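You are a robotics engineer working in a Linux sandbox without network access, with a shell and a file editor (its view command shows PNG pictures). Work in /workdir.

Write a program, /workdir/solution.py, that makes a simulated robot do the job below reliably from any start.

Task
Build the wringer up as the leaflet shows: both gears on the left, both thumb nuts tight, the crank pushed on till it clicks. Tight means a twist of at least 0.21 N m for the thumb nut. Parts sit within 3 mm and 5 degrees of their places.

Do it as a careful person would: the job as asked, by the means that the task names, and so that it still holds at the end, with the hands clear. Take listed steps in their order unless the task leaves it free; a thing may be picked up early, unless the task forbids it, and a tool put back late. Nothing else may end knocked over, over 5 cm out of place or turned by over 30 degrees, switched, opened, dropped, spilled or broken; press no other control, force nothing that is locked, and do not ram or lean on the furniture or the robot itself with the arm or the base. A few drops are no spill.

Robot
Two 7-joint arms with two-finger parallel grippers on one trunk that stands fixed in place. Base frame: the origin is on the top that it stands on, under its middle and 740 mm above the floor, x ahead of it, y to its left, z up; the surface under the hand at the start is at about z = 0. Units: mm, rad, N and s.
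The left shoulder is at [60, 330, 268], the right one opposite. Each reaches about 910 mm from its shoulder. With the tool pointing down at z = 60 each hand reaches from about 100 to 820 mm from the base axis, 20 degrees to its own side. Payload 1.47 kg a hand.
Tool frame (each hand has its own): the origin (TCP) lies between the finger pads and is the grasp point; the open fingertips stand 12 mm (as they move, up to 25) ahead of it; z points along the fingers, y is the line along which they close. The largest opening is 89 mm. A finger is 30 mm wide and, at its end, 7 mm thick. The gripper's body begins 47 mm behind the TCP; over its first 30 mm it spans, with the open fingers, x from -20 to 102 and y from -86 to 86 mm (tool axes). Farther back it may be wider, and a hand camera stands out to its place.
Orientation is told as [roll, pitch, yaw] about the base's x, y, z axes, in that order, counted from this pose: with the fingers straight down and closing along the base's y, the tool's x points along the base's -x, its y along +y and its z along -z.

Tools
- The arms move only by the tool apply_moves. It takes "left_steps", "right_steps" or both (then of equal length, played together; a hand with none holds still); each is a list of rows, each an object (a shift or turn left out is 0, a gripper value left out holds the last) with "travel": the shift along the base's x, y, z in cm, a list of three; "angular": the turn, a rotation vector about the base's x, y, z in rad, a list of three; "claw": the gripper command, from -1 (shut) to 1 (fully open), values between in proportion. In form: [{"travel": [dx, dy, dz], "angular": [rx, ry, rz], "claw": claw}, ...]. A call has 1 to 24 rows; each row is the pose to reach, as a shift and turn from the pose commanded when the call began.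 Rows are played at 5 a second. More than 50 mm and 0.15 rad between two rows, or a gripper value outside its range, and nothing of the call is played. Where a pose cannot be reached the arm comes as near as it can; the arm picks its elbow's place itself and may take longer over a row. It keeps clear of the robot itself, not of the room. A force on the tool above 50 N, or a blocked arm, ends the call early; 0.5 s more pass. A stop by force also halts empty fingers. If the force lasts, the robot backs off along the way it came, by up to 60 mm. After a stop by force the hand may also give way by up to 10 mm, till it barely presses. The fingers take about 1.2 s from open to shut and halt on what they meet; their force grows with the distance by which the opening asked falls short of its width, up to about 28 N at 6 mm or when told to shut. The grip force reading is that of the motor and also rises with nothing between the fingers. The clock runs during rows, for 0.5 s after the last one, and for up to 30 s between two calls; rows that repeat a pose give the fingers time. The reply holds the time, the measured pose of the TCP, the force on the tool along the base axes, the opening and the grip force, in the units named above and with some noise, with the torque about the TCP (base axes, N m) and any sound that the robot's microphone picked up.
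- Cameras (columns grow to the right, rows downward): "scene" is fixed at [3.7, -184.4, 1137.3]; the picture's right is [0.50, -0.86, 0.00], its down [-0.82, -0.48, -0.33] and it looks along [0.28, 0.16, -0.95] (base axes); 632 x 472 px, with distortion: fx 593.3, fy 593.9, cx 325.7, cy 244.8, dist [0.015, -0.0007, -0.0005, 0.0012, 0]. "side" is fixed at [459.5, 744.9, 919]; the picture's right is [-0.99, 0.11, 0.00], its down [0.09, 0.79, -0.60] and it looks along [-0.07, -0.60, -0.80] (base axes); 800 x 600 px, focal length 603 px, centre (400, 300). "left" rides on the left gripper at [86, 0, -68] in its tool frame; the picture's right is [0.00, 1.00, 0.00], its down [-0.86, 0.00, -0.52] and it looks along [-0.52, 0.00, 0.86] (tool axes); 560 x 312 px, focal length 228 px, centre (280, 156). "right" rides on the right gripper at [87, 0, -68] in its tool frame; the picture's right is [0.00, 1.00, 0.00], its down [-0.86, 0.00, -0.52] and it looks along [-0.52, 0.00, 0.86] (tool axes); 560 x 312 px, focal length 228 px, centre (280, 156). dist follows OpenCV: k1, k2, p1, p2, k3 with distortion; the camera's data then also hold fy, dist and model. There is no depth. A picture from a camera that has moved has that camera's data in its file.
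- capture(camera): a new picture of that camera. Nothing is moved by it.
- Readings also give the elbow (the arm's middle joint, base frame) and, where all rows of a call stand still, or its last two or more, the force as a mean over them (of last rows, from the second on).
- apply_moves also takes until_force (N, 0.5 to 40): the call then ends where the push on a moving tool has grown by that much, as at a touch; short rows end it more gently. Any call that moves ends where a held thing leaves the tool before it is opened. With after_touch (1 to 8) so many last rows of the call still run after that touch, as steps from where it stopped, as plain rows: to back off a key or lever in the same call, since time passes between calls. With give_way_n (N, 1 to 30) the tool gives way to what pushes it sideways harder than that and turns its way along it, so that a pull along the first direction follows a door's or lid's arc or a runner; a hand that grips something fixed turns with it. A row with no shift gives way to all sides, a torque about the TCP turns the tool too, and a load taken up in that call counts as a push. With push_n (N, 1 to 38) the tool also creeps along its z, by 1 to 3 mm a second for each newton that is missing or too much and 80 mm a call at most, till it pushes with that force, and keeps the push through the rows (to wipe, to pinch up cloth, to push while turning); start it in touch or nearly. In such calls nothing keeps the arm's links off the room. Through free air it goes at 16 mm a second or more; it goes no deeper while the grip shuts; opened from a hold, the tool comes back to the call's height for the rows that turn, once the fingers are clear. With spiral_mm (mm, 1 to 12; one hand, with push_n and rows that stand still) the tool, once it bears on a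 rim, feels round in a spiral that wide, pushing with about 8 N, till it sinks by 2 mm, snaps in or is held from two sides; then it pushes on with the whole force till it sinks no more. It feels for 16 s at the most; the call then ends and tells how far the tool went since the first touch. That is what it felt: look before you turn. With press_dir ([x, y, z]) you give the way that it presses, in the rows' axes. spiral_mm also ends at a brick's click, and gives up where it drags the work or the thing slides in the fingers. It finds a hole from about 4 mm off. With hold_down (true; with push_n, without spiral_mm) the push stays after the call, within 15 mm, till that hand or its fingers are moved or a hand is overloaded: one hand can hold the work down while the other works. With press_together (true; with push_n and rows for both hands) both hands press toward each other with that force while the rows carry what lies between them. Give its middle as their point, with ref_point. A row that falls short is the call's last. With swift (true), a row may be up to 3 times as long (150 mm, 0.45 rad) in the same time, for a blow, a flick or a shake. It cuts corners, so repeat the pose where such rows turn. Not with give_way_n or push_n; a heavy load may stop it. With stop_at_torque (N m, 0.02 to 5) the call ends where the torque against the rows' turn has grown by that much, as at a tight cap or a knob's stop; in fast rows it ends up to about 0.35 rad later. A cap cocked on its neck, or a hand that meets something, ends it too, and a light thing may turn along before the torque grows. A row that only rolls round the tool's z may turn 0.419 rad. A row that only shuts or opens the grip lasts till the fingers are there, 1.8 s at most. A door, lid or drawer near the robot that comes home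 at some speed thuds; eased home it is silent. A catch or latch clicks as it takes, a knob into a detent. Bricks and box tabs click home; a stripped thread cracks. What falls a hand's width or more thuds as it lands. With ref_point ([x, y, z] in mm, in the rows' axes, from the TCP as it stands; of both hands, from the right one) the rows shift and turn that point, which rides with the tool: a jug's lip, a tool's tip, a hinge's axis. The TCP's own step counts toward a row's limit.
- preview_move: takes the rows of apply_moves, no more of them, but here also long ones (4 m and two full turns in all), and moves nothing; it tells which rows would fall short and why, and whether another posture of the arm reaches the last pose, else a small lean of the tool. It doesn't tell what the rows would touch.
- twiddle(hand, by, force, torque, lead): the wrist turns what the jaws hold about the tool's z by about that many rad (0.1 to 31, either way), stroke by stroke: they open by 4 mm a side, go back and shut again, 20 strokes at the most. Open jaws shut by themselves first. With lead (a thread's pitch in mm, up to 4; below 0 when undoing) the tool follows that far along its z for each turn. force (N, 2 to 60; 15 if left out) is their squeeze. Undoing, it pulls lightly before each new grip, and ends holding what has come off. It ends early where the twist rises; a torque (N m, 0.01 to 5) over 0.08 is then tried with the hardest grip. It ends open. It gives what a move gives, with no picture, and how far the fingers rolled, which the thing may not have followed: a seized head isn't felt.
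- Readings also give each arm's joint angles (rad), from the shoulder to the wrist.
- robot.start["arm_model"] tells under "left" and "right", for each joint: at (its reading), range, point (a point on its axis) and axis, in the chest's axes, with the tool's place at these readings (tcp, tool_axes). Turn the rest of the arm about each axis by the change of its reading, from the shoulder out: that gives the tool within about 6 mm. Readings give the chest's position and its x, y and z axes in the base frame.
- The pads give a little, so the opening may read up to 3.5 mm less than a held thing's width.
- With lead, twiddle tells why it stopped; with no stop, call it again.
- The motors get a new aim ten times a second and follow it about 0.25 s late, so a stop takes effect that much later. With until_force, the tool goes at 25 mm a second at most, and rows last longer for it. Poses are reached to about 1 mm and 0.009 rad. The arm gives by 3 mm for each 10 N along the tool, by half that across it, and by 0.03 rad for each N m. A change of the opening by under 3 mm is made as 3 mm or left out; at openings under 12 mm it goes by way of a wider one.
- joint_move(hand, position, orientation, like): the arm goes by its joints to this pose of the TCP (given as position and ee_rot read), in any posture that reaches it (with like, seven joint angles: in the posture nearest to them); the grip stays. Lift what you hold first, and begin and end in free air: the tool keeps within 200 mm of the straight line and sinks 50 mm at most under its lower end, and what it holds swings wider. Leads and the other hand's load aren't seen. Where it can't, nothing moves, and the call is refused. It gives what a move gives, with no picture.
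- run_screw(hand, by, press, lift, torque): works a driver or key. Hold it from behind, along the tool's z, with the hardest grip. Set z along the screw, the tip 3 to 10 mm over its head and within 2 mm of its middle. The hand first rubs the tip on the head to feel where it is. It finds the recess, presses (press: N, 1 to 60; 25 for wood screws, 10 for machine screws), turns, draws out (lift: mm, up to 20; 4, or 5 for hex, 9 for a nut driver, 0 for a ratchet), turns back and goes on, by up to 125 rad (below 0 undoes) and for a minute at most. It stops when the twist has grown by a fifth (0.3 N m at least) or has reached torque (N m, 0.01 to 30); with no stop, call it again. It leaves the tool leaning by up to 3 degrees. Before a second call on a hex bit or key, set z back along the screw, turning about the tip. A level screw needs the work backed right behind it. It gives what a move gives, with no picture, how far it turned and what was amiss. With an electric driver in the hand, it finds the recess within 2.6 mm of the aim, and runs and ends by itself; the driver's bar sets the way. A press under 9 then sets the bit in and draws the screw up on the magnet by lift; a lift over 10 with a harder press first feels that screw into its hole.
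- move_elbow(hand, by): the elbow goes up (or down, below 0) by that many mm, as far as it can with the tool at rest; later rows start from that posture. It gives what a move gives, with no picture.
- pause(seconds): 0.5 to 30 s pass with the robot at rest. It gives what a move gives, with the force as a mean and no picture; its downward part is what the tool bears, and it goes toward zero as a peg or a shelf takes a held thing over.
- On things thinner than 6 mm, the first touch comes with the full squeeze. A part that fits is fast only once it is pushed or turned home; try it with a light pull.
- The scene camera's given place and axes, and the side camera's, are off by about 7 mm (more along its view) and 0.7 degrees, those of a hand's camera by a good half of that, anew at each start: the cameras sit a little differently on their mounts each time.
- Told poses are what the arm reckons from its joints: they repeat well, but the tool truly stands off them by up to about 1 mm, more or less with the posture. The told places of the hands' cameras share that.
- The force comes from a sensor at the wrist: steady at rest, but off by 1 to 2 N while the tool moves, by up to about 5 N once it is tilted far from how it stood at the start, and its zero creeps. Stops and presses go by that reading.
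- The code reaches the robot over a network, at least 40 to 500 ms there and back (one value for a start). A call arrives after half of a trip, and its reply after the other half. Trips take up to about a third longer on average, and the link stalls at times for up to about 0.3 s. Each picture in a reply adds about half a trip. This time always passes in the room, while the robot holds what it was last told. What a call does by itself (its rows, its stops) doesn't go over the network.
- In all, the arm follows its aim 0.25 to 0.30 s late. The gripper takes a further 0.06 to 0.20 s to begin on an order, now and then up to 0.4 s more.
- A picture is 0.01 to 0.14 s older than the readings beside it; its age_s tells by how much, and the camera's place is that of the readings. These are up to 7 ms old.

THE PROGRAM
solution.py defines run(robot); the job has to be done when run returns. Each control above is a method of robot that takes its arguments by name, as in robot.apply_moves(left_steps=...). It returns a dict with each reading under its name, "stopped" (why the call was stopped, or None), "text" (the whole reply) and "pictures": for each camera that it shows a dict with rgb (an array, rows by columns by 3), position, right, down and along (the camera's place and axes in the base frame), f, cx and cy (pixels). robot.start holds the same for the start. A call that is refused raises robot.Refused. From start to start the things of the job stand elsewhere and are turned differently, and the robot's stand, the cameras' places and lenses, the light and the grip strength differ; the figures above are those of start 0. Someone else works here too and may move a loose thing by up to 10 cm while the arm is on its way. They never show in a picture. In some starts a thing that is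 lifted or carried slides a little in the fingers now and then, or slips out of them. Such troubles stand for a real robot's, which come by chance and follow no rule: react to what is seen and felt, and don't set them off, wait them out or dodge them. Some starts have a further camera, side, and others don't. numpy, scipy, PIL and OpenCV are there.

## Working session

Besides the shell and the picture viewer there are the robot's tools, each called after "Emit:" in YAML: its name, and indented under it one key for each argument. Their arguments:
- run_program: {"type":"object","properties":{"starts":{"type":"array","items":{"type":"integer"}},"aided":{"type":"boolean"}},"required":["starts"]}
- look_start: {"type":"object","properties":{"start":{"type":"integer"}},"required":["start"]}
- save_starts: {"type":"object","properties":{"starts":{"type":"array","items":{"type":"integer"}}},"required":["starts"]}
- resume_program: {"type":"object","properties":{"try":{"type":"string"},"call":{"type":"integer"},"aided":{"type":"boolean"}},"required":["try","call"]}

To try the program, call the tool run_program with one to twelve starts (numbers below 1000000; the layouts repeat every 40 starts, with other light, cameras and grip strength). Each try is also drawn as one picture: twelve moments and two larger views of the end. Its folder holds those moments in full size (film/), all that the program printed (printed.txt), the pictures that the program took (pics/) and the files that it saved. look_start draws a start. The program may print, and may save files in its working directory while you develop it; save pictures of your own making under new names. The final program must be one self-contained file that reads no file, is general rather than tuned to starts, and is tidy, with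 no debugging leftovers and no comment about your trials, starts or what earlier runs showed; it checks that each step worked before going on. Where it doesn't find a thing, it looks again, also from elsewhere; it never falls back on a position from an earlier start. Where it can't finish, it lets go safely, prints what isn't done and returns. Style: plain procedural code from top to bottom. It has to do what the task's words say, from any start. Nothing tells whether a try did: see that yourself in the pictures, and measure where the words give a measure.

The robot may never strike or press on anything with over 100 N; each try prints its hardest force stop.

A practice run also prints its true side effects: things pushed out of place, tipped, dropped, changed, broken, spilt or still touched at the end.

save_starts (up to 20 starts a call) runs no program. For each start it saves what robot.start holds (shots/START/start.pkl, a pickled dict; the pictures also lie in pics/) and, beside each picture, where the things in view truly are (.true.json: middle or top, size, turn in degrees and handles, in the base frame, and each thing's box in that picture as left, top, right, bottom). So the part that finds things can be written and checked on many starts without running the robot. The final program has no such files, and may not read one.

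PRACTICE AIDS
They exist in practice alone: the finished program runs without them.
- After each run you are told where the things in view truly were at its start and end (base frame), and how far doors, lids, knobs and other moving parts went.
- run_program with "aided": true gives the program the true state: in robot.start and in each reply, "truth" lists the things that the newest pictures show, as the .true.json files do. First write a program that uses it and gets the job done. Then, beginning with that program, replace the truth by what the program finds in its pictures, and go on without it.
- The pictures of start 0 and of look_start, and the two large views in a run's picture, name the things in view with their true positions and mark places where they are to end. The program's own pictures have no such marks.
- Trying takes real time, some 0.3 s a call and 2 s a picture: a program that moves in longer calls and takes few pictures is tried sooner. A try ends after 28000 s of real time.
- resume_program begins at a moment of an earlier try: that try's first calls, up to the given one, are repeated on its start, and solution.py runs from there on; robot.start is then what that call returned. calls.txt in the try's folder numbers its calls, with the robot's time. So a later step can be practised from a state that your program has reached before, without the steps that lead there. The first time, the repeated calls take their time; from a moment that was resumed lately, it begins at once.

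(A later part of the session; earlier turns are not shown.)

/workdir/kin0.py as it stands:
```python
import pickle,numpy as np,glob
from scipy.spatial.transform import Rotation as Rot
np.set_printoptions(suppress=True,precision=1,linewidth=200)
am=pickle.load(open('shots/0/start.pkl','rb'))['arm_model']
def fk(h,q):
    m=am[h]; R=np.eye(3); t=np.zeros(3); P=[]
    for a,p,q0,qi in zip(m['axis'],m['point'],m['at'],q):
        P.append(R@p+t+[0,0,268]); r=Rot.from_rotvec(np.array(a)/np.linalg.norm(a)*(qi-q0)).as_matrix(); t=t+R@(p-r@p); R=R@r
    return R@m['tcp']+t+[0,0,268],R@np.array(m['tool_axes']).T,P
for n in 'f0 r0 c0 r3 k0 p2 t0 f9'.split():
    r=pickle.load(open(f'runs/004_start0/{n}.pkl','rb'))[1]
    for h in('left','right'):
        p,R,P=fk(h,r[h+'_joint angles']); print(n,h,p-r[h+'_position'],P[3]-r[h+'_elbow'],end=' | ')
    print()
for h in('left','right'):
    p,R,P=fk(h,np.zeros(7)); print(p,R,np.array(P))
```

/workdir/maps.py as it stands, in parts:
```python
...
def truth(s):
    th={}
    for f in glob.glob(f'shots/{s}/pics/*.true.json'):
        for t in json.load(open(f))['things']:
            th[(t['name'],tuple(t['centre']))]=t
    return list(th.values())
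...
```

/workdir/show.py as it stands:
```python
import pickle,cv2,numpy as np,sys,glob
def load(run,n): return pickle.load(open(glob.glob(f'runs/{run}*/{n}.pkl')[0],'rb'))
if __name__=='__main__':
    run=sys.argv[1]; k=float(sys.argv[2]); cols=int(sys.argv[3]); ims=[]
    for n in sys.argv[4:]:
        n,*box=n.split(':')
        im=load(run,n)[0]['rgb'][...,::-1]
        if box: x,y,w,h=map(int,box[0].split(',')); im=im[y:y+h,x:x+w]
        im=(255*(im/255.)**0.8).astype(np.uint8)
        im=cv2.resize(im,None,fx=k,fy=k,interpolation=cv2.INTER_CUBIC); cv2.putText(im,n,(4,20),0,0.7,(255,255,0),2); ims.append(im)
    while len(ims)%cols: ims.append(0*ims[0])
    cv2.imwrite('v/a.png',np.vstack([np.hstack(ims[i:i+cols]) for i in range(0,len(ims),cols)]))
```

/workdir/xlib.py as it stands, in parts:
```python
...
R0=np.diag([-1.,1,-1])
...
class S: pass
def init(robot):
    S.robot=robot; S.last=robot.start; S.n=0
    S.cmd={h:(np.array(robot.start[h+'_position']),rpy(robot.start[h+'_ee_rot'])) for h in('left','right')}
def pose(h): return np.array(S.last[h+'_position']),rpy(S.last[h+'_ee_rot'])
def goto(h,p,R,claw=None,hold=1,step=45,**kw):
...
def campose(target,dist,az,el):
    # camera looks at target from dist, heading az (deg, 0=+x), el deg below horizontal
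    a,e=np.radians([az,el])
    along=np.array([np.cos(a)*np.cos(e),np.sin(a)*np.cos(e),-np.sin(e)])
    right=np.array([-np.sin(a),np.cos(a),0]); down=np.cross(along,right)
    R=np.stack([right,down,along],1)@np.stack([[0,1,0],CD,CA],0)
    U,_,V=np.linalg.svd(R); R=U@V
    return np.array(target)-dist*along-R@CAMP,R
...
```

View /workdir/v/a.png

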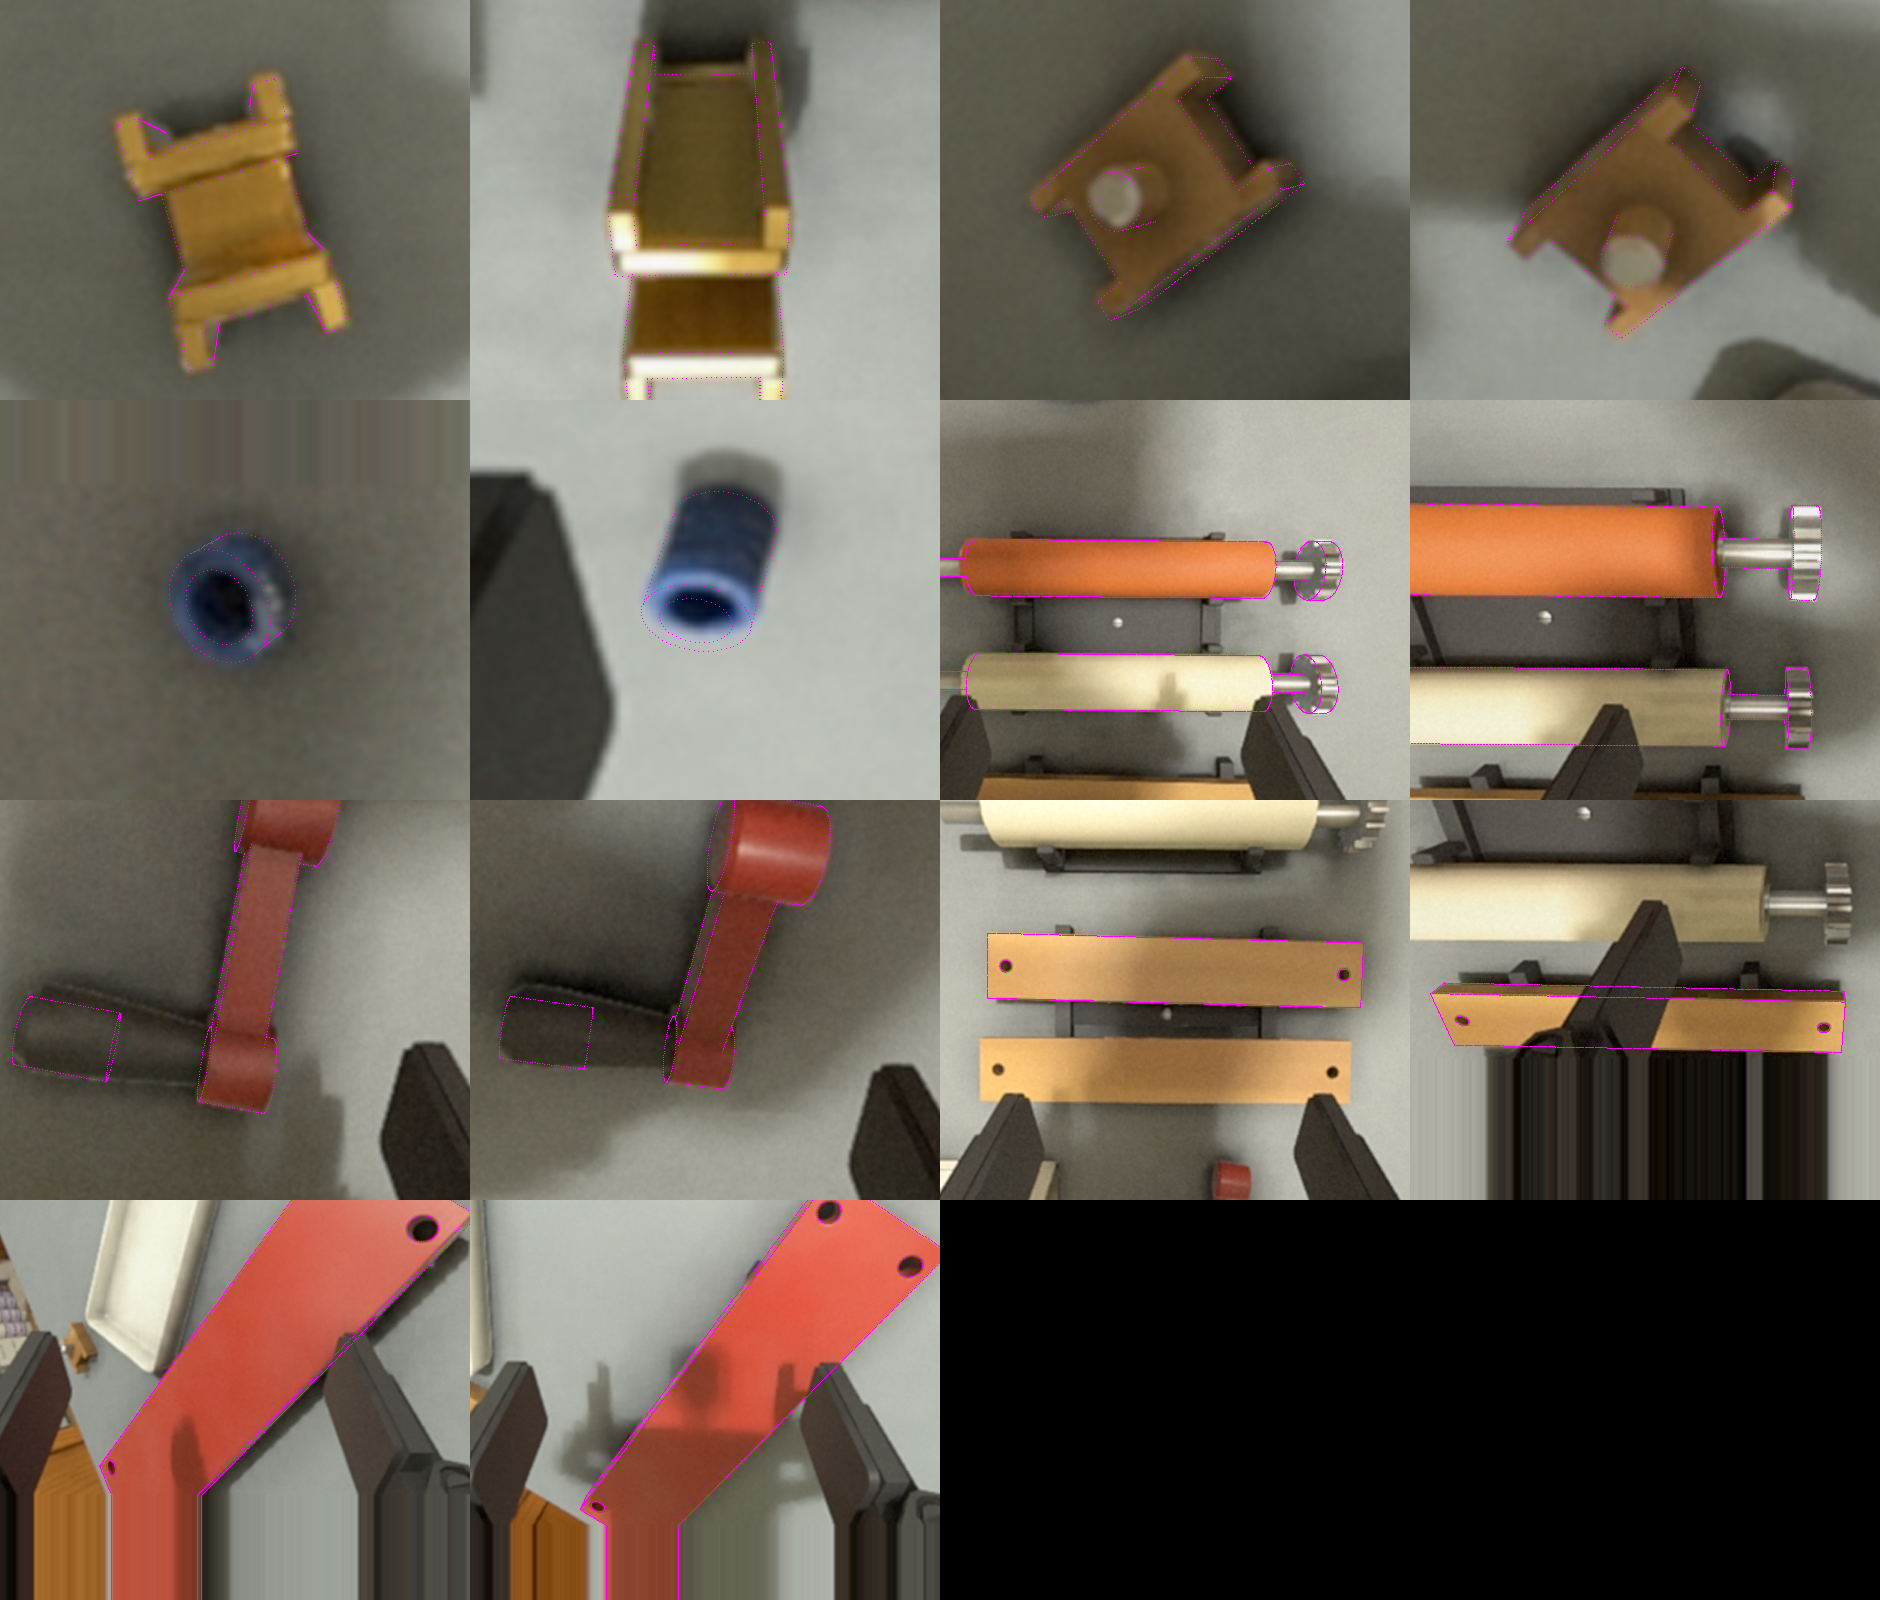

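```bash
cd /workdir; python3 - <<'E'
import re
s=open('kin0.py').read()
s=s[:s.index("for n in 'f0")]+'''
import re
txt=open('runs/004_start0/printed.txt').read()
seen=set()
for h in('left','right'):
  for p,q,e in zip(re.findall(h+r'_position: (.*)',txt),re.findall(h+r'_joint angles: (.*)',txt),re.findall(h+r'_elbow: (.*)',txt)):
    k=tuple(np.round(eval(q),0))
    if k in seen: continue
    seen.add(k); t,R,P=fk(h,eval(q)); print(h,q,t-eval(p),P[3]-eval(e))
for h in('left','right'):
    p,R,P=fk(h,np.zeros(7)); print(p,R.round(2).tolist(),np.array(P).round(1).tolist())
'''
exec(s)
E
cat >> xlib.py <<'E'
import time
LO=np.array([-3.054,-2.024,-3.054,-.052,-3.054,-1.658,-3.054]); HI=np.array([3.054,2.059,3.054,3.159,3.054,3.106,3.054])
def fk(h,q):
    m=S.robot.start['arm_model'][h]; R=np.eye(3); t=np.zeros(3); P=[];A=[]
    for a,p,q0,qi in zip(m['axis'],m['point'],m['at'],q):
        a=np.array(a)/np.linalg.norm(a); P.append(R@p+t+[0,0,268]); A.append(R@a); r=Rot.from_rotvec(a*(qi-q0)).as_matrix(); t=t+R@(p-r@p); R=R@r
    return R@m['tcp']+t+[0,0,268],R@np.array(m['tool_axes']).T,np.array(P),np.array(A)
def ik(h,p,R,q,q3=0.):
    q=np.array(q,float)
    for i in range(200):
        t,Q,P,A=fk(h,q); e=np.r_[(p-t)/300,Rot.from_matrix(R@Q.T).as_rotvec(),q3-q[2]]
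        J=np.vstack([np.cross(A,t-P).T/300,A.T,np.eye(7)[2]])
        d=np.linalg.solve(J.T@J+1e-4*np.eye(7),J.T@e); q=np.clip(q+d*min(1,.3/np.abs(d).max()),LO,HI)
        if np.abs(e).max()<1e-4: break
    return q,np.abs(e).max()
def yaw(d): return Rot.from_euler('z',d,degrees=True).as_matrix()@R0
def jm(h,p,R,like):
    t0=S.last['time']
    try: S.last=S.robot.joint_move(hand=h,position=list(map(float,p)),orientation=Rot.from_matrix(R@R0.T).as_euler('xyz').tolist(),like=list(map(float,like)))
    except S.robot.Refused as ex: print('REFUSED',ex); return
    S.cmd[h]=(np.array(p,float),R)
    print('jm',np.round(like,2),'->',np.round(S.last[h+'_joint angles'],2),(pose(h)[0]-p).round(1),round(S.last['time']-t0,1),S.last['stopped'],S.last['text'].split('time:')[0][:300])
E
cat > x3.py <<'E'
def run(robot):
    init(robot); np.set_printoptions(suppress=True,linewidth=200)
    h='right'
    def Q(): return np.array(S.last[h+'_joint angles'])
    def show(t): print(t,pose(h)[0],Q().round(2),S.last[h+'_elbow'],S.last['text'].split('time:')[0][:200])
    for p,y,q3 in (([400,-330,300],0,0),([400,-330,300],0,.5),([400,-330,300],0,-.5),([400,-330,300],90,0),([400,-330,300],-90,0),([400,-330,300],0,0),([340,-60,300],90,0),([340,160,300],90,0),([250,-330,300],90,0),([200,-480,300],0,0),([60,-550,300],0,0),([400,-330,300],200,0)):
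        s=Q(); s[0]=np.arctan2(p[1]+330,p[0]-60); s[4]=0; s[6]=(s[0]-np.radians(y)-np.pi+np.pi)%(2*np.pi)-np.pi
        q,e=ik(h,np.array(p),yaw(y),s,q3); print('ik',p,y,e.round(4)); jm(h,p,yaw(y),q)
        goto(h,pose(h)[0]*0+S.cmd[h][0]+[0,0,-60],S.cmd[h][1],step=10); show('  down')
        goto(h,S.cmd[h][0]+[0,0,60],S.cmd[h][1]); show('  up')
    for i in range(2): goto(h,S.cmd[h][0],S.cmd[h][1],hold=20); show('  still')
    S.last=robot.move_elbow(hand=h,by=50); show('elbow')
    print(robot.preview_move(right_steps=[dict(travel=[0,30,0]),dict(travel=[0,30,0],angular=[0,0,2.5]),dict(travel=[90,30,0])]))
E
cat xlib.py x3.py > solution.py
```

```text
left [0.487, -0.532, -0.44, 2.276, -0.206, 1.358, -1.426] [-0.1 -0.3 -0.1] [ 0.3  0.  -0.5]
right [2.145, -2.023, -1.349, 2.948, -1.449, 1.965, -3.061] [ 0.1 -0.   0.3] [-0.   0.4  0.5]
right [1.979, -1.401, -1.089, 2.367, -1.372, 2.288, -2.8] [ 0.4 -0.1 -0.1] [-0.3  0.1  0.6]
right [1.925, -1.534, -1.527, 2.519, -1.745, 2.093, -2.73] [-0.  -0.3  0.2] [-0.4 -0.5  0.1]
right [1.454, -1.506, -1.475, 2.571, -1.543, 1.587, -3.06] [ 0.4 -0.6 -0.2] [-0.2 -0.   0. ]
right [1.546, -1.421, -1.497, 2.417, -1.405, 1.595, -1.552] [ 0.3 -0.6  0.4] [ 0.1 -0.4 -0.4]
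right [2.445, -1.087, -1.635, 2.615, -1.225, 1.841, -2.129] [ 0.1  0.4 -0. ] [-0.4 -0.1  0.4]
right [1.702, -1.522, -1.367, 3.047, -1.574, 1.831, -3.063] [ 0.1  0.1 -0.1] [ 0.   0.2 -0. ]
right [2.693, -0.97, -2.025, 1.332, -0.403, 2.155, -1.574] [ 0.1 -0.3 -0.1] [-0.2  0.  -0.2]
right [2.709, -1.122, -2.126, 1.428, -0.524, 1.941, -1.604] [0.1 0.3 0.2] [ 0.2 -0.2  0.4]
right [3.044, -1.271, -2.225, 0.396, -0.463, 2.47, -1.646] [-0.2 -0.3  0.1] [0.1 0.2 0.2]
right [2.136, -0.787, -1.852, 2.049, -0.665, 1.19, -1.452] [ 0.5 -0.9 -0. ] [0.3 0.1 0.6]
right [1.998, -0.649, -1.56, 1.847, -0.463, 1.522, -1.513] [-0.4  0.1  0.1] [-0.2  0.  -0.2]
right [2.194, -0.836, -1.239, 2.402, -0.77, 1.312, -2.232] [0.3 0.3 0.3] [-0.7 -0.2  0.1]
right [1.176, 0.548, -0.075, 1.379, -0.293, 2.07, -2.56] [-0.3 -0.3 -0. ] [ 0.5 -0.4 -0.3]
[ -40.9  330.  1150.4] [[-1.0, -0.0, 0.0], [0.0, -1.0, -0.0], [0.0, -0.0, 1.0]] [[60.0, 330.0, 268.0], [60.0, 330.0, 268.0], [60.0, 330.1, 561.0], [112.5, 330.0, 561.0], [35.0, 330.0, 903.6], [35.0, 330.0, 903.6], [-40.9, 330.0, 1000.6]]
[ -41.1 -330.  1150.3] [[-1.0, 0.0, -0.0], [-0.0, -1.0, -0.0], [-0.0, -0.0, 1.0]] [[60.0, -330.0, 268.0], [60.0, -330.0, 268.0], [60.0, -330.0, 561.0], [112.5, -330.0, 561.0], [35.0, -330.0, 903.5], [35.0, -330.0, 903.5], [-41.1, -330.0, 1000.5]]
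```

Emit:
run_program:
  starts: [27]

```text
start 27: the program ran to its end; ended at 88 s after 40 calls; force stops 0; side effects: none; picture: runs/005_start27/film.png
truly, at the start (base frame, mm): drip pan middle [282.0, -102.0, 10.0], turned -178.0 degrees; bearing fork middle [124.0, 194.0, 25.0], turned 63.0 degrees; bearing fork middle [306.0, -312.0, 25.0], turned -3.0 degrees; driven roller middle [199.0, 411.0, 30.0], turned -180.0 degrees; top roller middle [273.0, 419.0, 30.0], turned -180.0 degrees; pressure block middle [167.0, -295.0, 11.0], turned -152.0 degrees; pressure block middle [190.0, -354.0, 11.0], turned 145.0 degrees; pressure spring middle [184.0, 16.0, 9.0], turned -39.0 degrees; pressure spring middle [69.0, -247.0, 9.0], turned 123.0 degrees; top bar middle [480.0, -235.0, 17.0], turned -90.0 degrees; feed board middle [330.0, 422.0, 14.0], turned -90.0 degrees; feed board middle [442.0, 432.0, 16.0], turned -85.0 degrees; thumb nut middle [352.0, -185.0, 7.0], turned -3.0 degrees; thumb nut middle [263.0, -262.0, 7.0], turned 104.0 degrees; crank handle middle [559.0, 462.0, 12.0], turned -18.0 degrees; leaflet middle [602.0, 157.0, 133.0], turned -91.0 degrees
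truly, at the end (base frame, mm): drip pan middle [282.0, -102.0, 10.0], turned -178.0 degrees; bearing fork middle [124.0, 194.0, 25.0], turned 63.0 degrees; bearing fork middle [306.0, -312.0, 25.0], turned -3.0 degrees; driven roller middle [199.0, 411.0, 30.0], turned -180.0 degrees; top roller middle [273.0, 419.0, 30.0], turned -180.0 degrees; pressure block middle [167.0, -295.0, 11.0], turned -152.0 degrees; pressure block middle [190.0, -354.0, 11.0], turned 145.0 degrees; pressure spring middle [184.0, 16.0, 9.0], turned -39.0 degrees; pressure spring middle [69.0, -247.0, 9.0], turned 123.0 degrees; top bar middle [480.0, -235.0, 17.0], turned -90.0 degrees; feed board middle [330.0, 422.0, 14.0], turned -90.0 degrees; feed board middle [442.0, 432.0, 16.0], turned -85.0 degrees; thumb nut middle [352.0, -185.0, 7.0], turned -3.0 degrees; thumb nut middle [263.0, -262.0, 7.0], turned 104.0 degrees; crank handle middle [559.0, 462.0, 12.0], turned -18.0 degrees; leaflet middle [602.0, 157.0, 133.0], turned -91.0 degrees
.03  2.14  0.    1.3   2.33] [0.5 0.2 0. ] 7.0 None 
  down [339.8 -59.8 240. ] [ 0.77 -0.28  0.    2.29 -0.    1.13  2.34] [39.1, -351.0, 563.8] 
  up [339.9 -60.6 299.8] [ 0.76 -0.3   0.01  2.15 -0.    1.3   2.34] [32.2, -356.0, 563.0] 
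ik [340, 160, 300] 90 0.0
REFUSED it found no way there; nothing moved
  down [340.1 -60.4 239.8] [ 0.74 -0.28  0.02  2.29  0.    1.13  2.33] [37.9, -349.1, 564.1] 
  up [340.4 -60.1 300.4] [ 0.78 -0.3  -0.01  2.14 -0.    1.3   2.34] [34.0, -357.0, 563.0] 
ik [250, -330, 300] 90 0.0
jm [ 0.   -1.04 -0.    2.59 -0.    1.59  1.57] -> [-0.03 -1.04  0.02  2.59  0.02  1.59  1.55] [0.1 0.3 0.1] 1.8 None 
  down [ 249.7 -330.   239.7] [-0.04 -1.09  0.03  2.78  0.02  1.45  1.54] [-174.9, -320.0, 450.0] 
  up [ 249.7 -329.7  299.7] [-0.03 -1.04  0.02  2.59  0.02  1.6   1.55] [-167.0, -322.1, 461.0] 
ik [200, -480, 300] 0 0.0
jm [-0.82 -0.98  0.    2.57 -0.    1.56  2.32] -> [-0.84 -0.98  0.01  2.57  0.01  1.56  2.31] [-0.2 -0.4 -0.1] 1.8 None 
  down [ 199.7 -479.6  239.5] [-0.84 -1.02  0.02  2.76  0.01  1.4   2.31] [-88.0, -163.9, 466.0] 
  up [ 200.1 -479.8  300.1] [-0.85 -0.99  0.02  2.57  0.01  1.56  2.3 ] [-81.0, -168.0, 474.0] 
ik [60, -550, 300] 0 0.0
jm [-1.57 -0.92  0.    2.54 -0.    1.52  1.57] -> [-1.57 -0.92 -0.    2.54  0.    1.52  1.57] [-0.7  0.1  0.4] 1.8 None 
  down [  59.6 -549.9  240.3] [-1.57 -0.95 -0.    2.73 -0.    1.36  1.57] [59.0, -122.2, 481.1] 
  up [  59.8 -549.6  300. ] [-1.56 -0.93 -0.01  2.55 -0.    1.52  1.58] [58.1, -127.1, 485.9] 
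ik [400, -330, 300] 200 0.0001
jm [-0.   -0.47 -0.    2.28 -0.    1.33 -0.35] -> [-0.   -0.47  0.    2.28  0.    1.33 -0.35] [0.4 0.1 0. ] 3.1 None 
  down [ 399.7 -330.2  239.3] [-0.   -0.45  0.    2.44  0.    1.15 -0.35] [-21.0, -330.1, 555.1] 
  up [ 399.9 -330.1  300.3] [-0.   -0.48  0.    2.28  0.    1.33 -0.35] [-28.1, -329.9, 553.0] 
  still [ 400.  -330.1  300.2] [-0.   -0.48  0.    2.28  0.    1.33 -0.35] [-28.1, -329.9, 553.0] 
  still [ 400.  -330.1  300.2] [-0.   -0.48  0.    2.28  0.    1.33 -0.35] [-28.1, -329.9, 553.0] 
elbow [ 400.  -330.1  300.2] [-0.   -0.48  0.    2.28  0.    1.33 -0.35] [-28.1, -329.9, 553.0] 
{'stopped': None, 'text': 'right hand would fall short: row 3 (row 3: the arm is stretched; short by 649.0 mm and 1.798 rad; no clear posture reaches the last pose from here)', 'right hand would fall short': 'row 3 (row 3: the arm is stretched; short by 649.0 mm and 1.798 rad; no clear posture reaches the last pose from here)', 'pictures': {}}
```

```bash
cd /workdir; head -28 runs/005_start27/printed.txt | cut -c1-170; python3 -c "
import cv2,numpy as np,glob
f=sorted(glob.glob('runs/005_start27/film/*.png')); print(f, cv2.imread(f[0]).shape)
cv2.imwrite('v/a.png',np.hstack([cv2.imread('shots/27/pics/000_side.png')[:472],cv2.imread('shots/3/pics/000_scene.png')]))"
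```

```text
ik [400, -330, 300] 0 0.0875
jm [ 0.   -0.47 -0.    2.28 -0.    1.33 -3.05] -> [ 0.22 -0.48 -0.18  2.28 -0.09  1.34 -3.06] [ 0.1  0.  -0.8] 2.1 None 
  down [ 399.7 -330.1  240. ] [ 0.22 -0.46 -0.19  2.44 -0.1   1.16 -3.05] [-20.2, -359.0, 553.0] 
  up [ 399.8 -329.5  300.3] [ 0.23 -0.48 -0.18  2.28 -0.09  1.34 -3.05] [-26.0, -361.0, 550.9] 
ik [400, -330, 300] 0 0.3442
jm [-0.64 -0.56  0.5   2.28  0.26  1.37 -3.05] -> [ 0.23 -0.48 -0.18  2.28 -0.09  1.34 -3.05] [-0.1  0.5  0. ] 1.0 None 
  down [ 399.9 -329.7  239.7] [ 0.24 -0.46 -0.2   2.44 -0.1   1.16 -3.05] [-20.2, -360.1, 553.0] 
  up [ 400.2 -329.9  300.5] [ 0.25 -0.49 -0.2   2.28 -0.1   1.34 -3.04] [-26.0, -362.0, 551.0] 
ik [400, -330, 300] 0 0.0
jm [ 0.64 -0.56 -0.5   2.28 -0.26  1.37 -2.88] -> [ 0.64 -0.56 -0.5   2.28 -0.26  1.37 -2.88] [ 0.2  0.  -0.3] 1.5 None 
  down [ 399.7 -330.5  239.4] [ 0.63 -0.53 -0.54  2.43 -0.28  1.19 -2.88] [-13.9, -417.1, 543.2] 
  up [ 400.1 -329.9  300.2] [ 0.64 -0.56 -0.5   2.28 -0.26  1.37 -2.89] [-18.1, -419.0, 541.1] 
ik [400, -330, 300] 90 0.0
jm [ 0.   -0.47  0.    2.28 -0.    1.33  1.57] -> [-0.04 -0.48  0.04  2.28  0.01  1.33  1.56] [-0.2 -0.1 -0.3] 5.9 None 
  down [ 399.7 -330.3  240. ] [-0.04 -0.45  0.04  2.44  0.02  1.15  1.56] [-21.2, -324.0, 555.1] 
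  up [ 399.5 -330.   299.6] [-0.02 -0.48  0.02  2.29  0.    1.33  1.57] [-28.1, -327.9, 553.0] 
ik [400, -330, 300] -90 0.0
jm [-0.   -0.47  0.    2.28 -0.    1.33 -1.57] -> [ 0.02 -0.48 -0.02  2.28 -0.01  1.33 -1.56] [-0.1 -0.3  0.6] 4.4 None 
  down [ 399.6 -330.3  239.9] [ 0.03 -0.45 -0.03  2.44 -0.01  1.15 -1.56] [-21.1, -333.9, 554.1] 
  up [ 399.7 -330.   300.2] [ 0.04 -0.48 -0.03  2.29 -0.01  1.33 -1.55] [-27.9, -335.0, 552.0] 
ik [400, -330, 300] 0 0.0875
jm [ 0.   -0.47 -0.    2.28 -0.    1.33 -3.05] -> [ 0.23 -0.48 -0.18  2.28 -0.09  1.34 -3.06] [-0.2  0.1 -0.3] 2.7 None 
  down [ 400.  -329.7  239.7] [ 0.23 -0.46 -0.2   2.44 -0.1   1.16 -3.05] [-19.9, -359.9, 553.1] 
  up [ 399.8 -330.   300.2] [ 0.24 -0.49 -0.19  2.28 -0.09  1.34 -3.05] [-26.1, -361.9, 551.0] 
ik [340, -60, 300] 90 0.0
jm [ 0.77 -0.3  -0.    2.15 -0.    1.3   2.34] -> [ 0.74 -0.3   0.03  2.14  0.    1.3   2.33] [0.5 0.2 0. ] 7.0 None 
  down [339.8 -59.8 240. ] [ 0.77 -0.28  0.    2.29 -0.    1.13  2.34] [39.1, -351.0, 563.8] 
  up [339.9 -60.6 299.8] [ 0.76 -0.3   0.01  2.15 -0.    1.3   2.34] [32.2, -356.0, 563.0] 
['runs/005_start27/film/00_0s.png', 'runs/005_start27/film/01_6s.png', 'runs/005_start27/film/02_21s.png', 'runs/005_start27/film/03_29s.png', 'runs/005_start27/film/04_35s.png', 'runs/005_start27/film/05_46s.png', 'runs/005_start27/film/06_57s.png', 'runs/005_start27/film/07_63s.png', 'runs/005_start27/film/08_68s.png', 'runs/005_start27/film/09_75s.png', 'runs/005_start27/film/10_87s.png', 'runs/005_start27/film/11_88s.png'] (400, 640, 3)
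```

View /workdir/runs/005_start27/film.png

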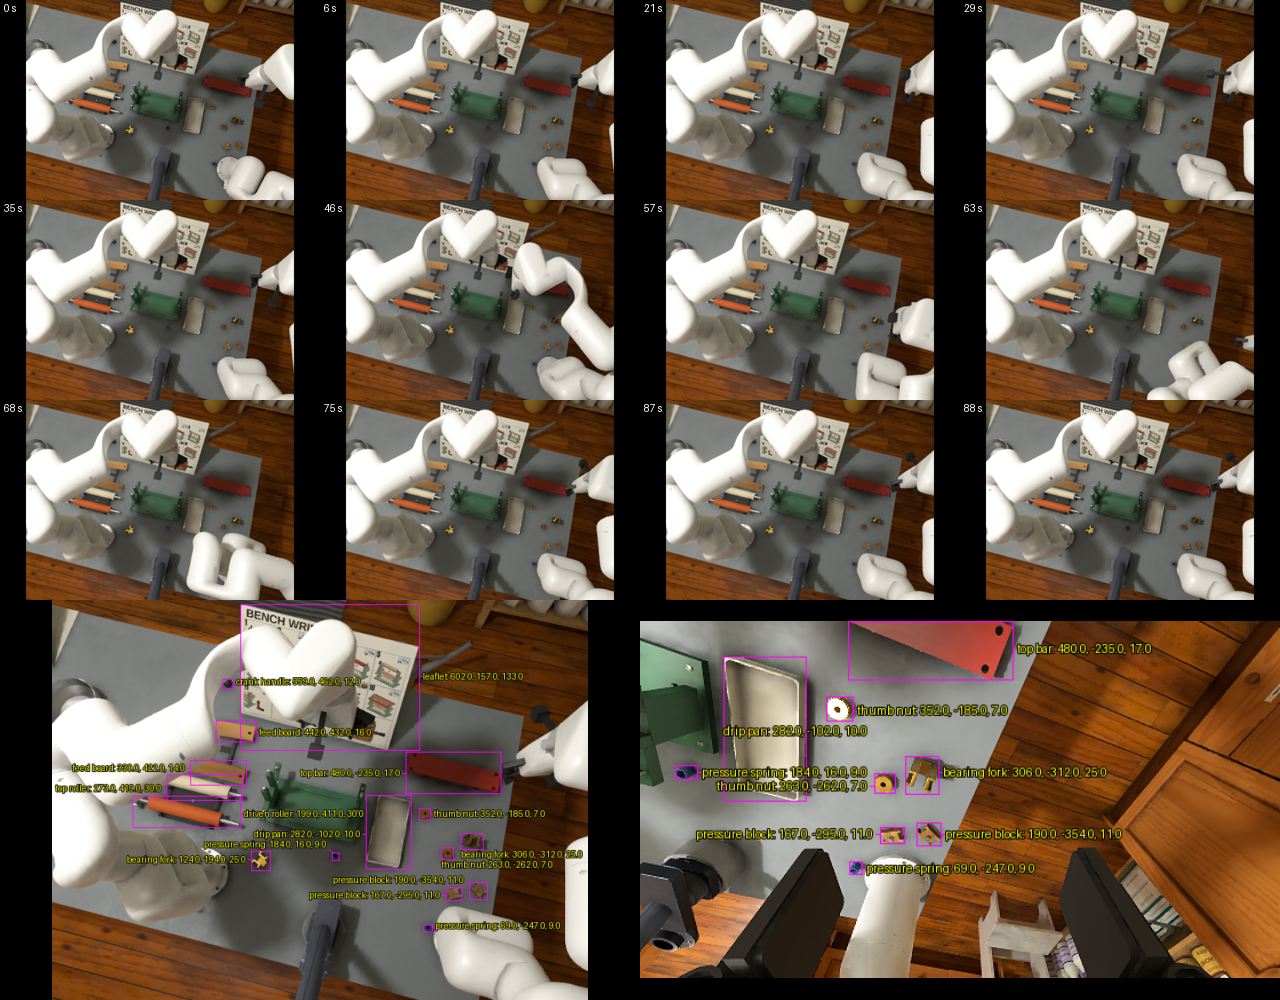

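```bash
cd /workdir; python3 - <<'E'
from maps import truth
for s in range(40):
    t=truth(s); b=sorted([x['centre']+[x['yaw'],x['tilt']] for x in t if x['name']=='feed board']); r=[x['centre'] for x in t if x['name']=='top roller'][0]
    if any(x[4] or x[2]!=16 for x in b): print(s,b,r)
E
cat >> xlib.py <<'E'
def tip(w): return 12-42.04+np.sqrt(55**2-(35.465-(89-w)/2)**2)
def cl(w): return float(np.clip(w/44.5-1,-1,1))
def best(h,p,R,q3s=(0,.4,-.4,.8,-.8)):
    y0=330 if h=='left' else -330; sg=-1 if h=='left' else 1; out=[]
    for q3 in q3s:
        for q7 in(-2,0,2):
            w=np.array(p)-247*R[:,2]
            q,e=ik(h,np.array(p),R,[sg*np.arctan2(w[1]-y0,w[0]-60),-.3,q3,2,0,1.3,q7],q3)
            if e<1e-3 and (q>LO+.08).all() and (q<HI-.08).all(): out.append((abs(q[4])+abs(q3),q))
        if out: return min(out,key=lambda x:x[0])[1]
    print('noik',p)
def jgo(h,p,R):
    q=best(h,p,R)
    if q is not None:
        try: S.last=S.robot.joint_move(hand=h,position=list(map(float,p)),orientation=Rot.from_matrix(R@R0.T).as_euler('xyz').tolist(),like=list(map(float,q))); S.cmd[h]=(np.array(p,float),R)
        except S.robot.Refused as ex: print('REFUSED',p,ex); return
        if S.last['stopped']: print(S.last['stopped']); S.cmd[h]=pose(h)
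def grip(h,w): goto(h,*S.cmd[h],claw=cl(w),hold=2)
def snap(h,name):
    c=S.robot.capture(camera=h)['pictures'][h]
    pickle.dump((c,{k:v for k,v in S.last.items() if k!='pictures'}),open(f'{name}.pkl','wb'))
E
cat > x4.py <<'E'
def thing(n,near):
    tr=S.robot.capture(camera='scene')['truth']; tr=tr['things'] if isinstance(tr,dict) else tr
    return min([t for t in tr if t['name']==n],key=lambda t:np.linalg.norm(np.array(t['centre'][:2])-near))
def pick(h,xy,ztip,w,y):
    jgo(h,[*xy,240],yaw(y)); goto(h,[*xy,120],yaw(y),claw=cl(w+16)); goto(h,[*xy,ztip+tip(w)],yaw(y),step=15); grip(h,0)
    a=S.robot.pause(seconds=.6)
    goto(h,[*xy,240],yaw(y),step=20); b=S.robot.pause(seconds=1)
    print('w',a[h+'_gripper_width'],a[h+'_grasp_force'],'F0',a[h+'_ft_force'],'F',b[h+'_ft_force'],b[h+'_moment'],b[h+'_gripper_width'])
    def back():
        jgo(h,[*xy,240],yaw(y)); goto(h,[*xy,ztip+tip(w)+.3],yaw(y),step=15); grip(h,w+16); goto(h,[*xy,240],yaw(y))
    return back
def run(robot):
    init(robot); np.set_printoptions(suppress=True,linewidth=200)
    L,R='left','right'
    # right hand shows to left camera
    jgo(L,*campose([330,-80,330],190,-90,5))
    for y in(0,90):
        jgo(R,[330,-120,300],yaw(y+180))
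        for w in(89,42,0):
            grip(R,w); snap(L,f'g{y}_{w}'); print(w,S.last['right_gripper_width'],end='; ')
            if y==0: snap(R,f'own{w}')
    jgo(L,*campose([330,-110,300],150,-90,-15))
    for n,near,zt,w in(('bearing fork',[186,-142],35,23),('pressure block',[412,-394],2,23),('thumb nut',[171,-294],2,27),('pressure spring',[269,-296],6,16)):
        t=thing(n,near); y=(t['yaw']+90)%180+0 if w==23 else 90
        print(n); back=pick(R,t['centre'][:2],zt,w,y); k=n.split()[1]
        snap(R,k+'_own')
        for i,y in enumerate((180,90)): jgo(R,[330,-110,320],yaw(y)); snap(L,f'{k}{i}')
        back()
    jgo(L,[400,300,300],yaw(90))
    jgo(R,*campose([330,0,300],140,90,0))
    t=thing('crank handle',[589,391]); a=np.radians(t['yaw'])
    back=pick(L,[560.6+35*np.cos(a)+12*np.sin(a),431.9+35*np.sin(a)-12*np.cos(a)],3,13,t['yaw']); snap(L,'crank_own')
    for i,y in enumerate((180,0,90)): jgo(L,[330+(35 if y==180 else -35),15 if y==180 else 60,315],yaw(y)); snap(R,f'crank{i}')
    back()
    back=pick(L,[249,368],22,36,90); snap(L,'roller_own')
    for i,(y,x,z) in enumerate(((90,330,308),(90,380,308),(90,330,270),(90,330,345))): jgo(L,[x,110,z],yaw(y)); snap(R,f'shaft{i}')
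    jgo(L,[330,250,308],yaw(90)); jgo(L,[330,250,308],yaw(270)); jgo(L,[330,110,314],yaw(270)); snap(R,'gear0'); jgo(L,[400,110,314],yaw(270)); snap(R,'gear1'); jgo(L,[330,250,308],yaw(270))
    back()
    for i in range(6):
        p=np.array([300,300,250.])+np.random.randn(3)*20; goto(L,p,yaw(90)); e=[]
        for k in range(4):
            e.append(np.r_[pose(L)[0]-p,1000*np.array(S.last['left_ee_rot'])-[0,0,1571]].round(1).tolist()); goto(L,S.cmd[L][0]+p-pose(L)[0],yaw(90))
        print(e)
E
cat xlib.py x4.py > solution.py
```

```text
16 [[401.0, 336.0, 16.0, -82.0, 0], [490.0, 294.0, 15.0, -95.0, 5]] [323.0, 369.0, 30.0]
27 [[330.0, 422.0, 14.0, -90.0, 30], [442.0, 432.0, 16.0, -85.0, 0]] [273.0, 419.0, 30.0]
```

Emit:
run_program:
  starts: [0]
  aided: true

```text
start 0: the program ran to its end; ended at 288 s after 165 calls; force stops 0; side effects: none; picture: runs/006_start0/film.png
truly, at the start (base frame, mm): drip pan middle [414.0, -258.0, 10.0], turned -69.0 degrees; bearing fork middle [448.0, -40.0, 25.0], turned 86.0 degrees; bearing fork middle [186.0, -142.0, 25.0], turned -163.0 degrees; driven roller middle [249.0, 361.0, 30.0], turned -180.0 degrees; top roller middle [323.0, 369.0, 30.0], turned -180.0 degrees; pressure block middle [132.0, -26.0, 11.0], turned -48.0 degrees; pressure block middle [412.0, -394.0, 11.0], turned 91.0 degrees; pressure spring middle [221.0, -44.0, 9.0], turned 98.0 degrees; pressure spring middle [269.0, -296.0, 9.0], turned 94.0 degrees; top bar middle [530.0, -285.0, 17.0], turned -90.0 degrees; feed board middle [416.0, 381.0, 16.0], turned -91.0 degrees; feed board middle [482.0, 375.0, 16.0], turned -90.0 degrees; thumb nut middle [130.0, -206.0, 7.0], turned -62.0 degrees; thumb nut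 middle [171.0, -294.0, 7.0], turned 136.0 degrees; crank handle middle [589.0, 391.0, 12.0], turned -10.0 degrees; leaflet middle [646.0, 88.0, 133.0], turned -90.0 degrees
truly, at the end (base frame, mm): drip pan middle [414.0, -258.0, 10.0], turned -69.0 degrees; bearing fork middle [448.0, -40.0, 25.0], turned 86.0 degrees; bearing fork middle [186.0, -142.0, 25.0], turned -163.0 degrees; driven roller middle [249.0, 360.0, 30.0], turned -180.0 degrees; top roller middle [323.0, 369.0, 30.0], turned -180.0 degrees; pressure block middle [132.0, -26.0, 11.0], turned -48.0 degrees; pressure block middle [412.0, -394.0, 11.0], turned 91.0 degrees; pressure spring middle [221.0, -44.0, 9.0], turned 98.0 degrees; pressure spring middle [269.0, -296.0, 9.0], turned 94.0 degrees; top bar middle [530.0, -285.0, 17.0], turned -90.0 degrees; feed board middle [416.0, 381.0, 16.0], turned -91.0 degrees; feed board middle [482.0, 375.0, 16.0], turned -90.0 degrees; thumb nut middle [130.0, -206.0, 7.0], turned -62.0 degrees; thumb nut middle [171.0, -294.0, 7.0], turned 136.0 degrees; crank handle middle [589.0, 393.0, 12.0], turned -10.0 degrees; leaflet middle [646.0, 88.0, 133.0], turned -90.0 degrees
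, -0.003, 2.571, 1.689, 0.871, 1.033]
left_elbow: [6.1, 373.1, 558.2]
right_position: [174.2, -293.6, 234.5]
right_ee_rot: [0.009, 0.005, 1.565]
right_ft_force: [15.2, 1.4, -4.2]
right_mean force: [10.55, 1.1, -2.85]
right_moment: [-0.06, 0.4, -0.17]
right_gripper_width: 40.3
right_grasp_force: 0.1
right_joint angles: [0.274, -1.435, 0.019, 2.873, 0.017, 1.714, 1.855]
right_elbow: [-212.9, -406.0, 359.9]
right joints allow a turn about the tool's z of: [2.793, -2.618]
chest position: [0.0, 0.1, 268.0]
chest axes: [[1.0, 0.0, 0.0], [0.0, 1.0, 0.0], [0.0, 0.0, 1.0]]
short [ 171. -294.  240.] [ 171.4 -294.1  448.4]
time: 121.0
left_position: [329.9, -54.3, 325.5]
left_ee_rot: [0.011, -1.286, -1.583]
left_ft_force: [-0.1, 0.2, 0.8]
left_moment: [0.12, 0.0, 0.02]
left_gripper_width: 88.8
left_grasp_force: 0.0
left_joint angles: [0.663, -0.412, -0.003, 2.571, 1.689, 0.871, 1.033]
left_elbow: [6.1, 373.1, 558.2]
right_position: [171.4, -294.1, 448.4]
right_ee_rot: [-0.002, 0.002, 1.571]
right_ft_force: [-0.2, -0.2, 0.1]
right_moment: [0.03, -0.04, -0.01]
right_gripper_width: 43.1
right_grasp_force: 0.2
right_joint angles: [0.271, -1.028, 0.012, 2.103, 0.009, 2.065, 1.852]
right_elbow: [-155.9, -389.1, 464.0]
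right joints allow a turn about the tool's z of: [4.538, -6.283]
chest position: [0.0, 0.1, 268.0]
chest axes: [[1.0, 0.0, 0.0], [0.0, 1.0, 0.0], [0.0, 0.0, 1.0]]
pressure spring
w 16.8 28.3 F0 [-0.3, -0.1, 0.2] F [-0.4, -0.3, 0.1] [0.05, -0.06, -0.01] 16.8
w 12.9 27.9 F0 [-0.2, -0.2, 0.0] F [-0.1, -0.2, -0.9] [0.05, 0.0, 0.0] 12.9
REFUSED [365, 15, 315] it found no way there; nothing moved
w 35.6 28.3 F0 [-2.7, -0.1, 0.7] F [0.1, -0.3, -4.2] [0.05, 0.0, 0.0] 35.6
[[0.4, 0.1, -0.1, 2.0, 0.0, 0.0], [0.3, 0.3, -0.1, 2.0, 2.0, 0.0], [-0.6, -0.2, -0.1, 2.0, 2.0, 0.0], [0.6, 0.2, -0.2, 2.0, 2.0, 0.0]]
[[0.6, 0.1, 0.0, 2.0, 2.0, 0.0], [-0.3, 0.0, -0.4, 2.0, 2.0, 0.0], [-0.2, -0.1, -0.4, 2.0, 2.0, 0.0], [0.5, 0.5, 0.9, 2.0, 2.0, 0.0]]
[[0.8, 0.2, 0.1, 0.0, 2.0, 0.0], [-0.2, -0.2, -0.0, 2.0, 2.0, 0.0], [-0.2, -0.2, -0.0, 2.0, 2.0, 0.0], [-0.2, -0.2, -0.0, 2.0, 2.0, 0.0]]
[[0.9, 0.5, -0.0, 4.0, 2.0, 0.0], [-0.2, -0.3, -0.3, 2.0, 2.0, 0.0], [-0.2, -0.3, -0.4, 2.0, 2.0, 0.0], [0.5, 0.3, 0.7, 2.0, 2.0, 0.0]]
[[0.4, -0.0, -0.1, 2.0, 0.0, 0.0], [0.4, 0.1, -0.1, 2.0, 2.0, 0.0], [0.4, 0.1, -0.1, 2.0, 2.0, 0.0], [-0.9, 0.5, -0.1, 2.0, 2.0, 0.0]]
[[0.5, 0.3, 0.0, 2.0, 2.0, 0.0], [0.6, 0.0, 0.1, 2.0, 2.0, 0.0], [-0.5, -0.5, -0.2, 2.0, 2.0, 0.0], [0.7, 0.1, 0.0, 2.0, 2.0, 0.0]]
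```

```bash
cd /workdir; grep -vE "^(left|right|chest|time)[_: ]" runs/006_start0/printed.txt | cut -c1-250 | head -30;  grep -E "out of reach|clear" runs/006_start0/printed.txt | cut -c1-250; python3 show.py 006 1.2 3 g0_89 g0_42 g0_0 g90_89 g90_42 g90_0 own89 own42 own0; cp v/a.png v/b.png;  B=:190,60,180,180; python3 show.py 006 2.2 5 fork0$B fork1$B block0$B block1$B spring0$B fork_own:190,130,180,180 block_own:190,130,180,180 spring_own:190,130,180,180 crank_own:190,130,180,180 roller_own:190,130,180,180 crank1$B crank2$B shaft0$B shaft1:100,60,180,180 shaft2$B shaft3$B gear0$B gear1:100,60,180,180
```

```text
89 88.8; 42 41.7; 0 0.0; 89 88.8; 42 42.0; 0 0.0; bearing fork
w 23.2 28.2 F0 [0.1, -0.2, 0.3] F [0.3, 0.0, -1.0] [0.0, 0.03, 0.0] 23.2
pressure block
w 23.2 27.6 F0 [-0.2, -0.2, 0.4] F [-0.1, -0.3, -0.1] [0.04, -0.02, 0.0] 23.2
thumb nut
REFUSED [171.0, -294.0, 240] it found no way there; nothing moved
short [ 171. -294.  120.] [ 190.5 -302.1  130.1]
short [ 171.         -294.           26.77846199] [ 191.3 -302.1  120.6]
short [ 171.         -294.           26.77846199] [ 191.  -302.1  121. ]
short [ 171. -294.  240.] [ 191.1 -301.7  333.9]
w 0.0 18.2 F0 [-0.2, -0.2, -0.2] F [-0.1, 0.0, -0.1] [0.0, -0.02, 0.0] 0.0
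short [ 171.         -294.           27.07846199] [ 171.2 -294.   235.6]
short [ 171.         -294.           27.07846199] [ 174.2 -293.6  234.5]
short [ 171. -294.  240.] [ 171.4 -294.1  448.4]
pressure spring
w 16.8 28.3 F0 [-0.3, -0.1, 0.2] F [-0.4, -0.3, 0.1] [0.05, -0.06, -0.01] 16.8
w 12.9 27.9 F0 [-0.2, -0.2, 0.0] F [-0.1, -0.2, -0.9] [0.05, 0.0, 0.0] 12.9
REFUSED [365, 15, 315] it found no way there; nothing moved
w 35.6 28.3 F0 [-2.7, -0.1, 0.7] F [0.1, -0.3, -4.2] [0.05, 0.0, 0.0] 35.6
[[0.4, 0.1, -0.1, 2.0, 0.0, 0.0], [0.3, 0.3, -0.1, 2.0, 2.0, 0.0], [-0.6, -0.2, -0.1, 2.0, 2.0, 0.0], [0.6, 0.2, -0.2, 2.0, 2.0, 0.0]]
[[0.6, 0.1, 0.0, 2.0, 2.0, 0.0], [-0.3, 0.0, -0.4, 2.0, 2.0, 0.0], [-0.2, -0.1, -0.4, 2.0, 2.0, 0.0], [0.5, 0.5, 0.9, 2.0, 2.0, 0.0]]
[[0.8, 0.2, 0.1, 0.0, 2.0, 0.0], [-0.2, -0.2, -0.0, 2.0, 2.0, 0.0], [-0.2, -0.2, -0.0, 2.0, 2.0, 0.0], [-0.2, -0.2, -0.0, 2.0, 2.0, 0.0]]
[[0.9, 0.5, -0.0, 4.0, 2.0, 0.0], [-0.2, -0.3, -0.3, 2.0, 2.0, 0.0], [-0.2, -0.3, -0.4, 2.0, 2.0, 0.0], [0.5, 0.3, 0.7, 2.0, 2.0, 0.0]]
[[0.4, -0.0, -0.1, 2.0, 0.0, 0.0], [0.4, 0.1, -0.1, 2.0, 2.0, 0.0], [0.4, 0.1, -0.1, 2.0, 2.0, 0.0], [-0.9, 0.5, -0.1, 2.0, 2.0, 0.0]]
[[0.5, 0.3, 0.0, 2.0, 2.0, 0.0], [0.6, 0.0, 0.1, 2.0, 2.0, 0.0], [-0.5, -0.5, -0.2, 2.0, 2.0, 0.0], [0.7, 0.1, 0.0, 2.0, 2.0, 0.0]]
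right hand out of reach, approached as far as the arm can: row 12 (row 12: the arm would meet the robot's body; short by 24.0 mm and 0.122 rad)
right hand out of reach, approached as far as the arm can: row 1 (row 1: the arm would meet the robot's body; short by 4.0 mm and 0.0 rad)
right hand out of reach, approached as far as the arm can: row 1 (row 1: the arm would meet the robot's body; short by 10.0 mm and 0.0 rad)
```

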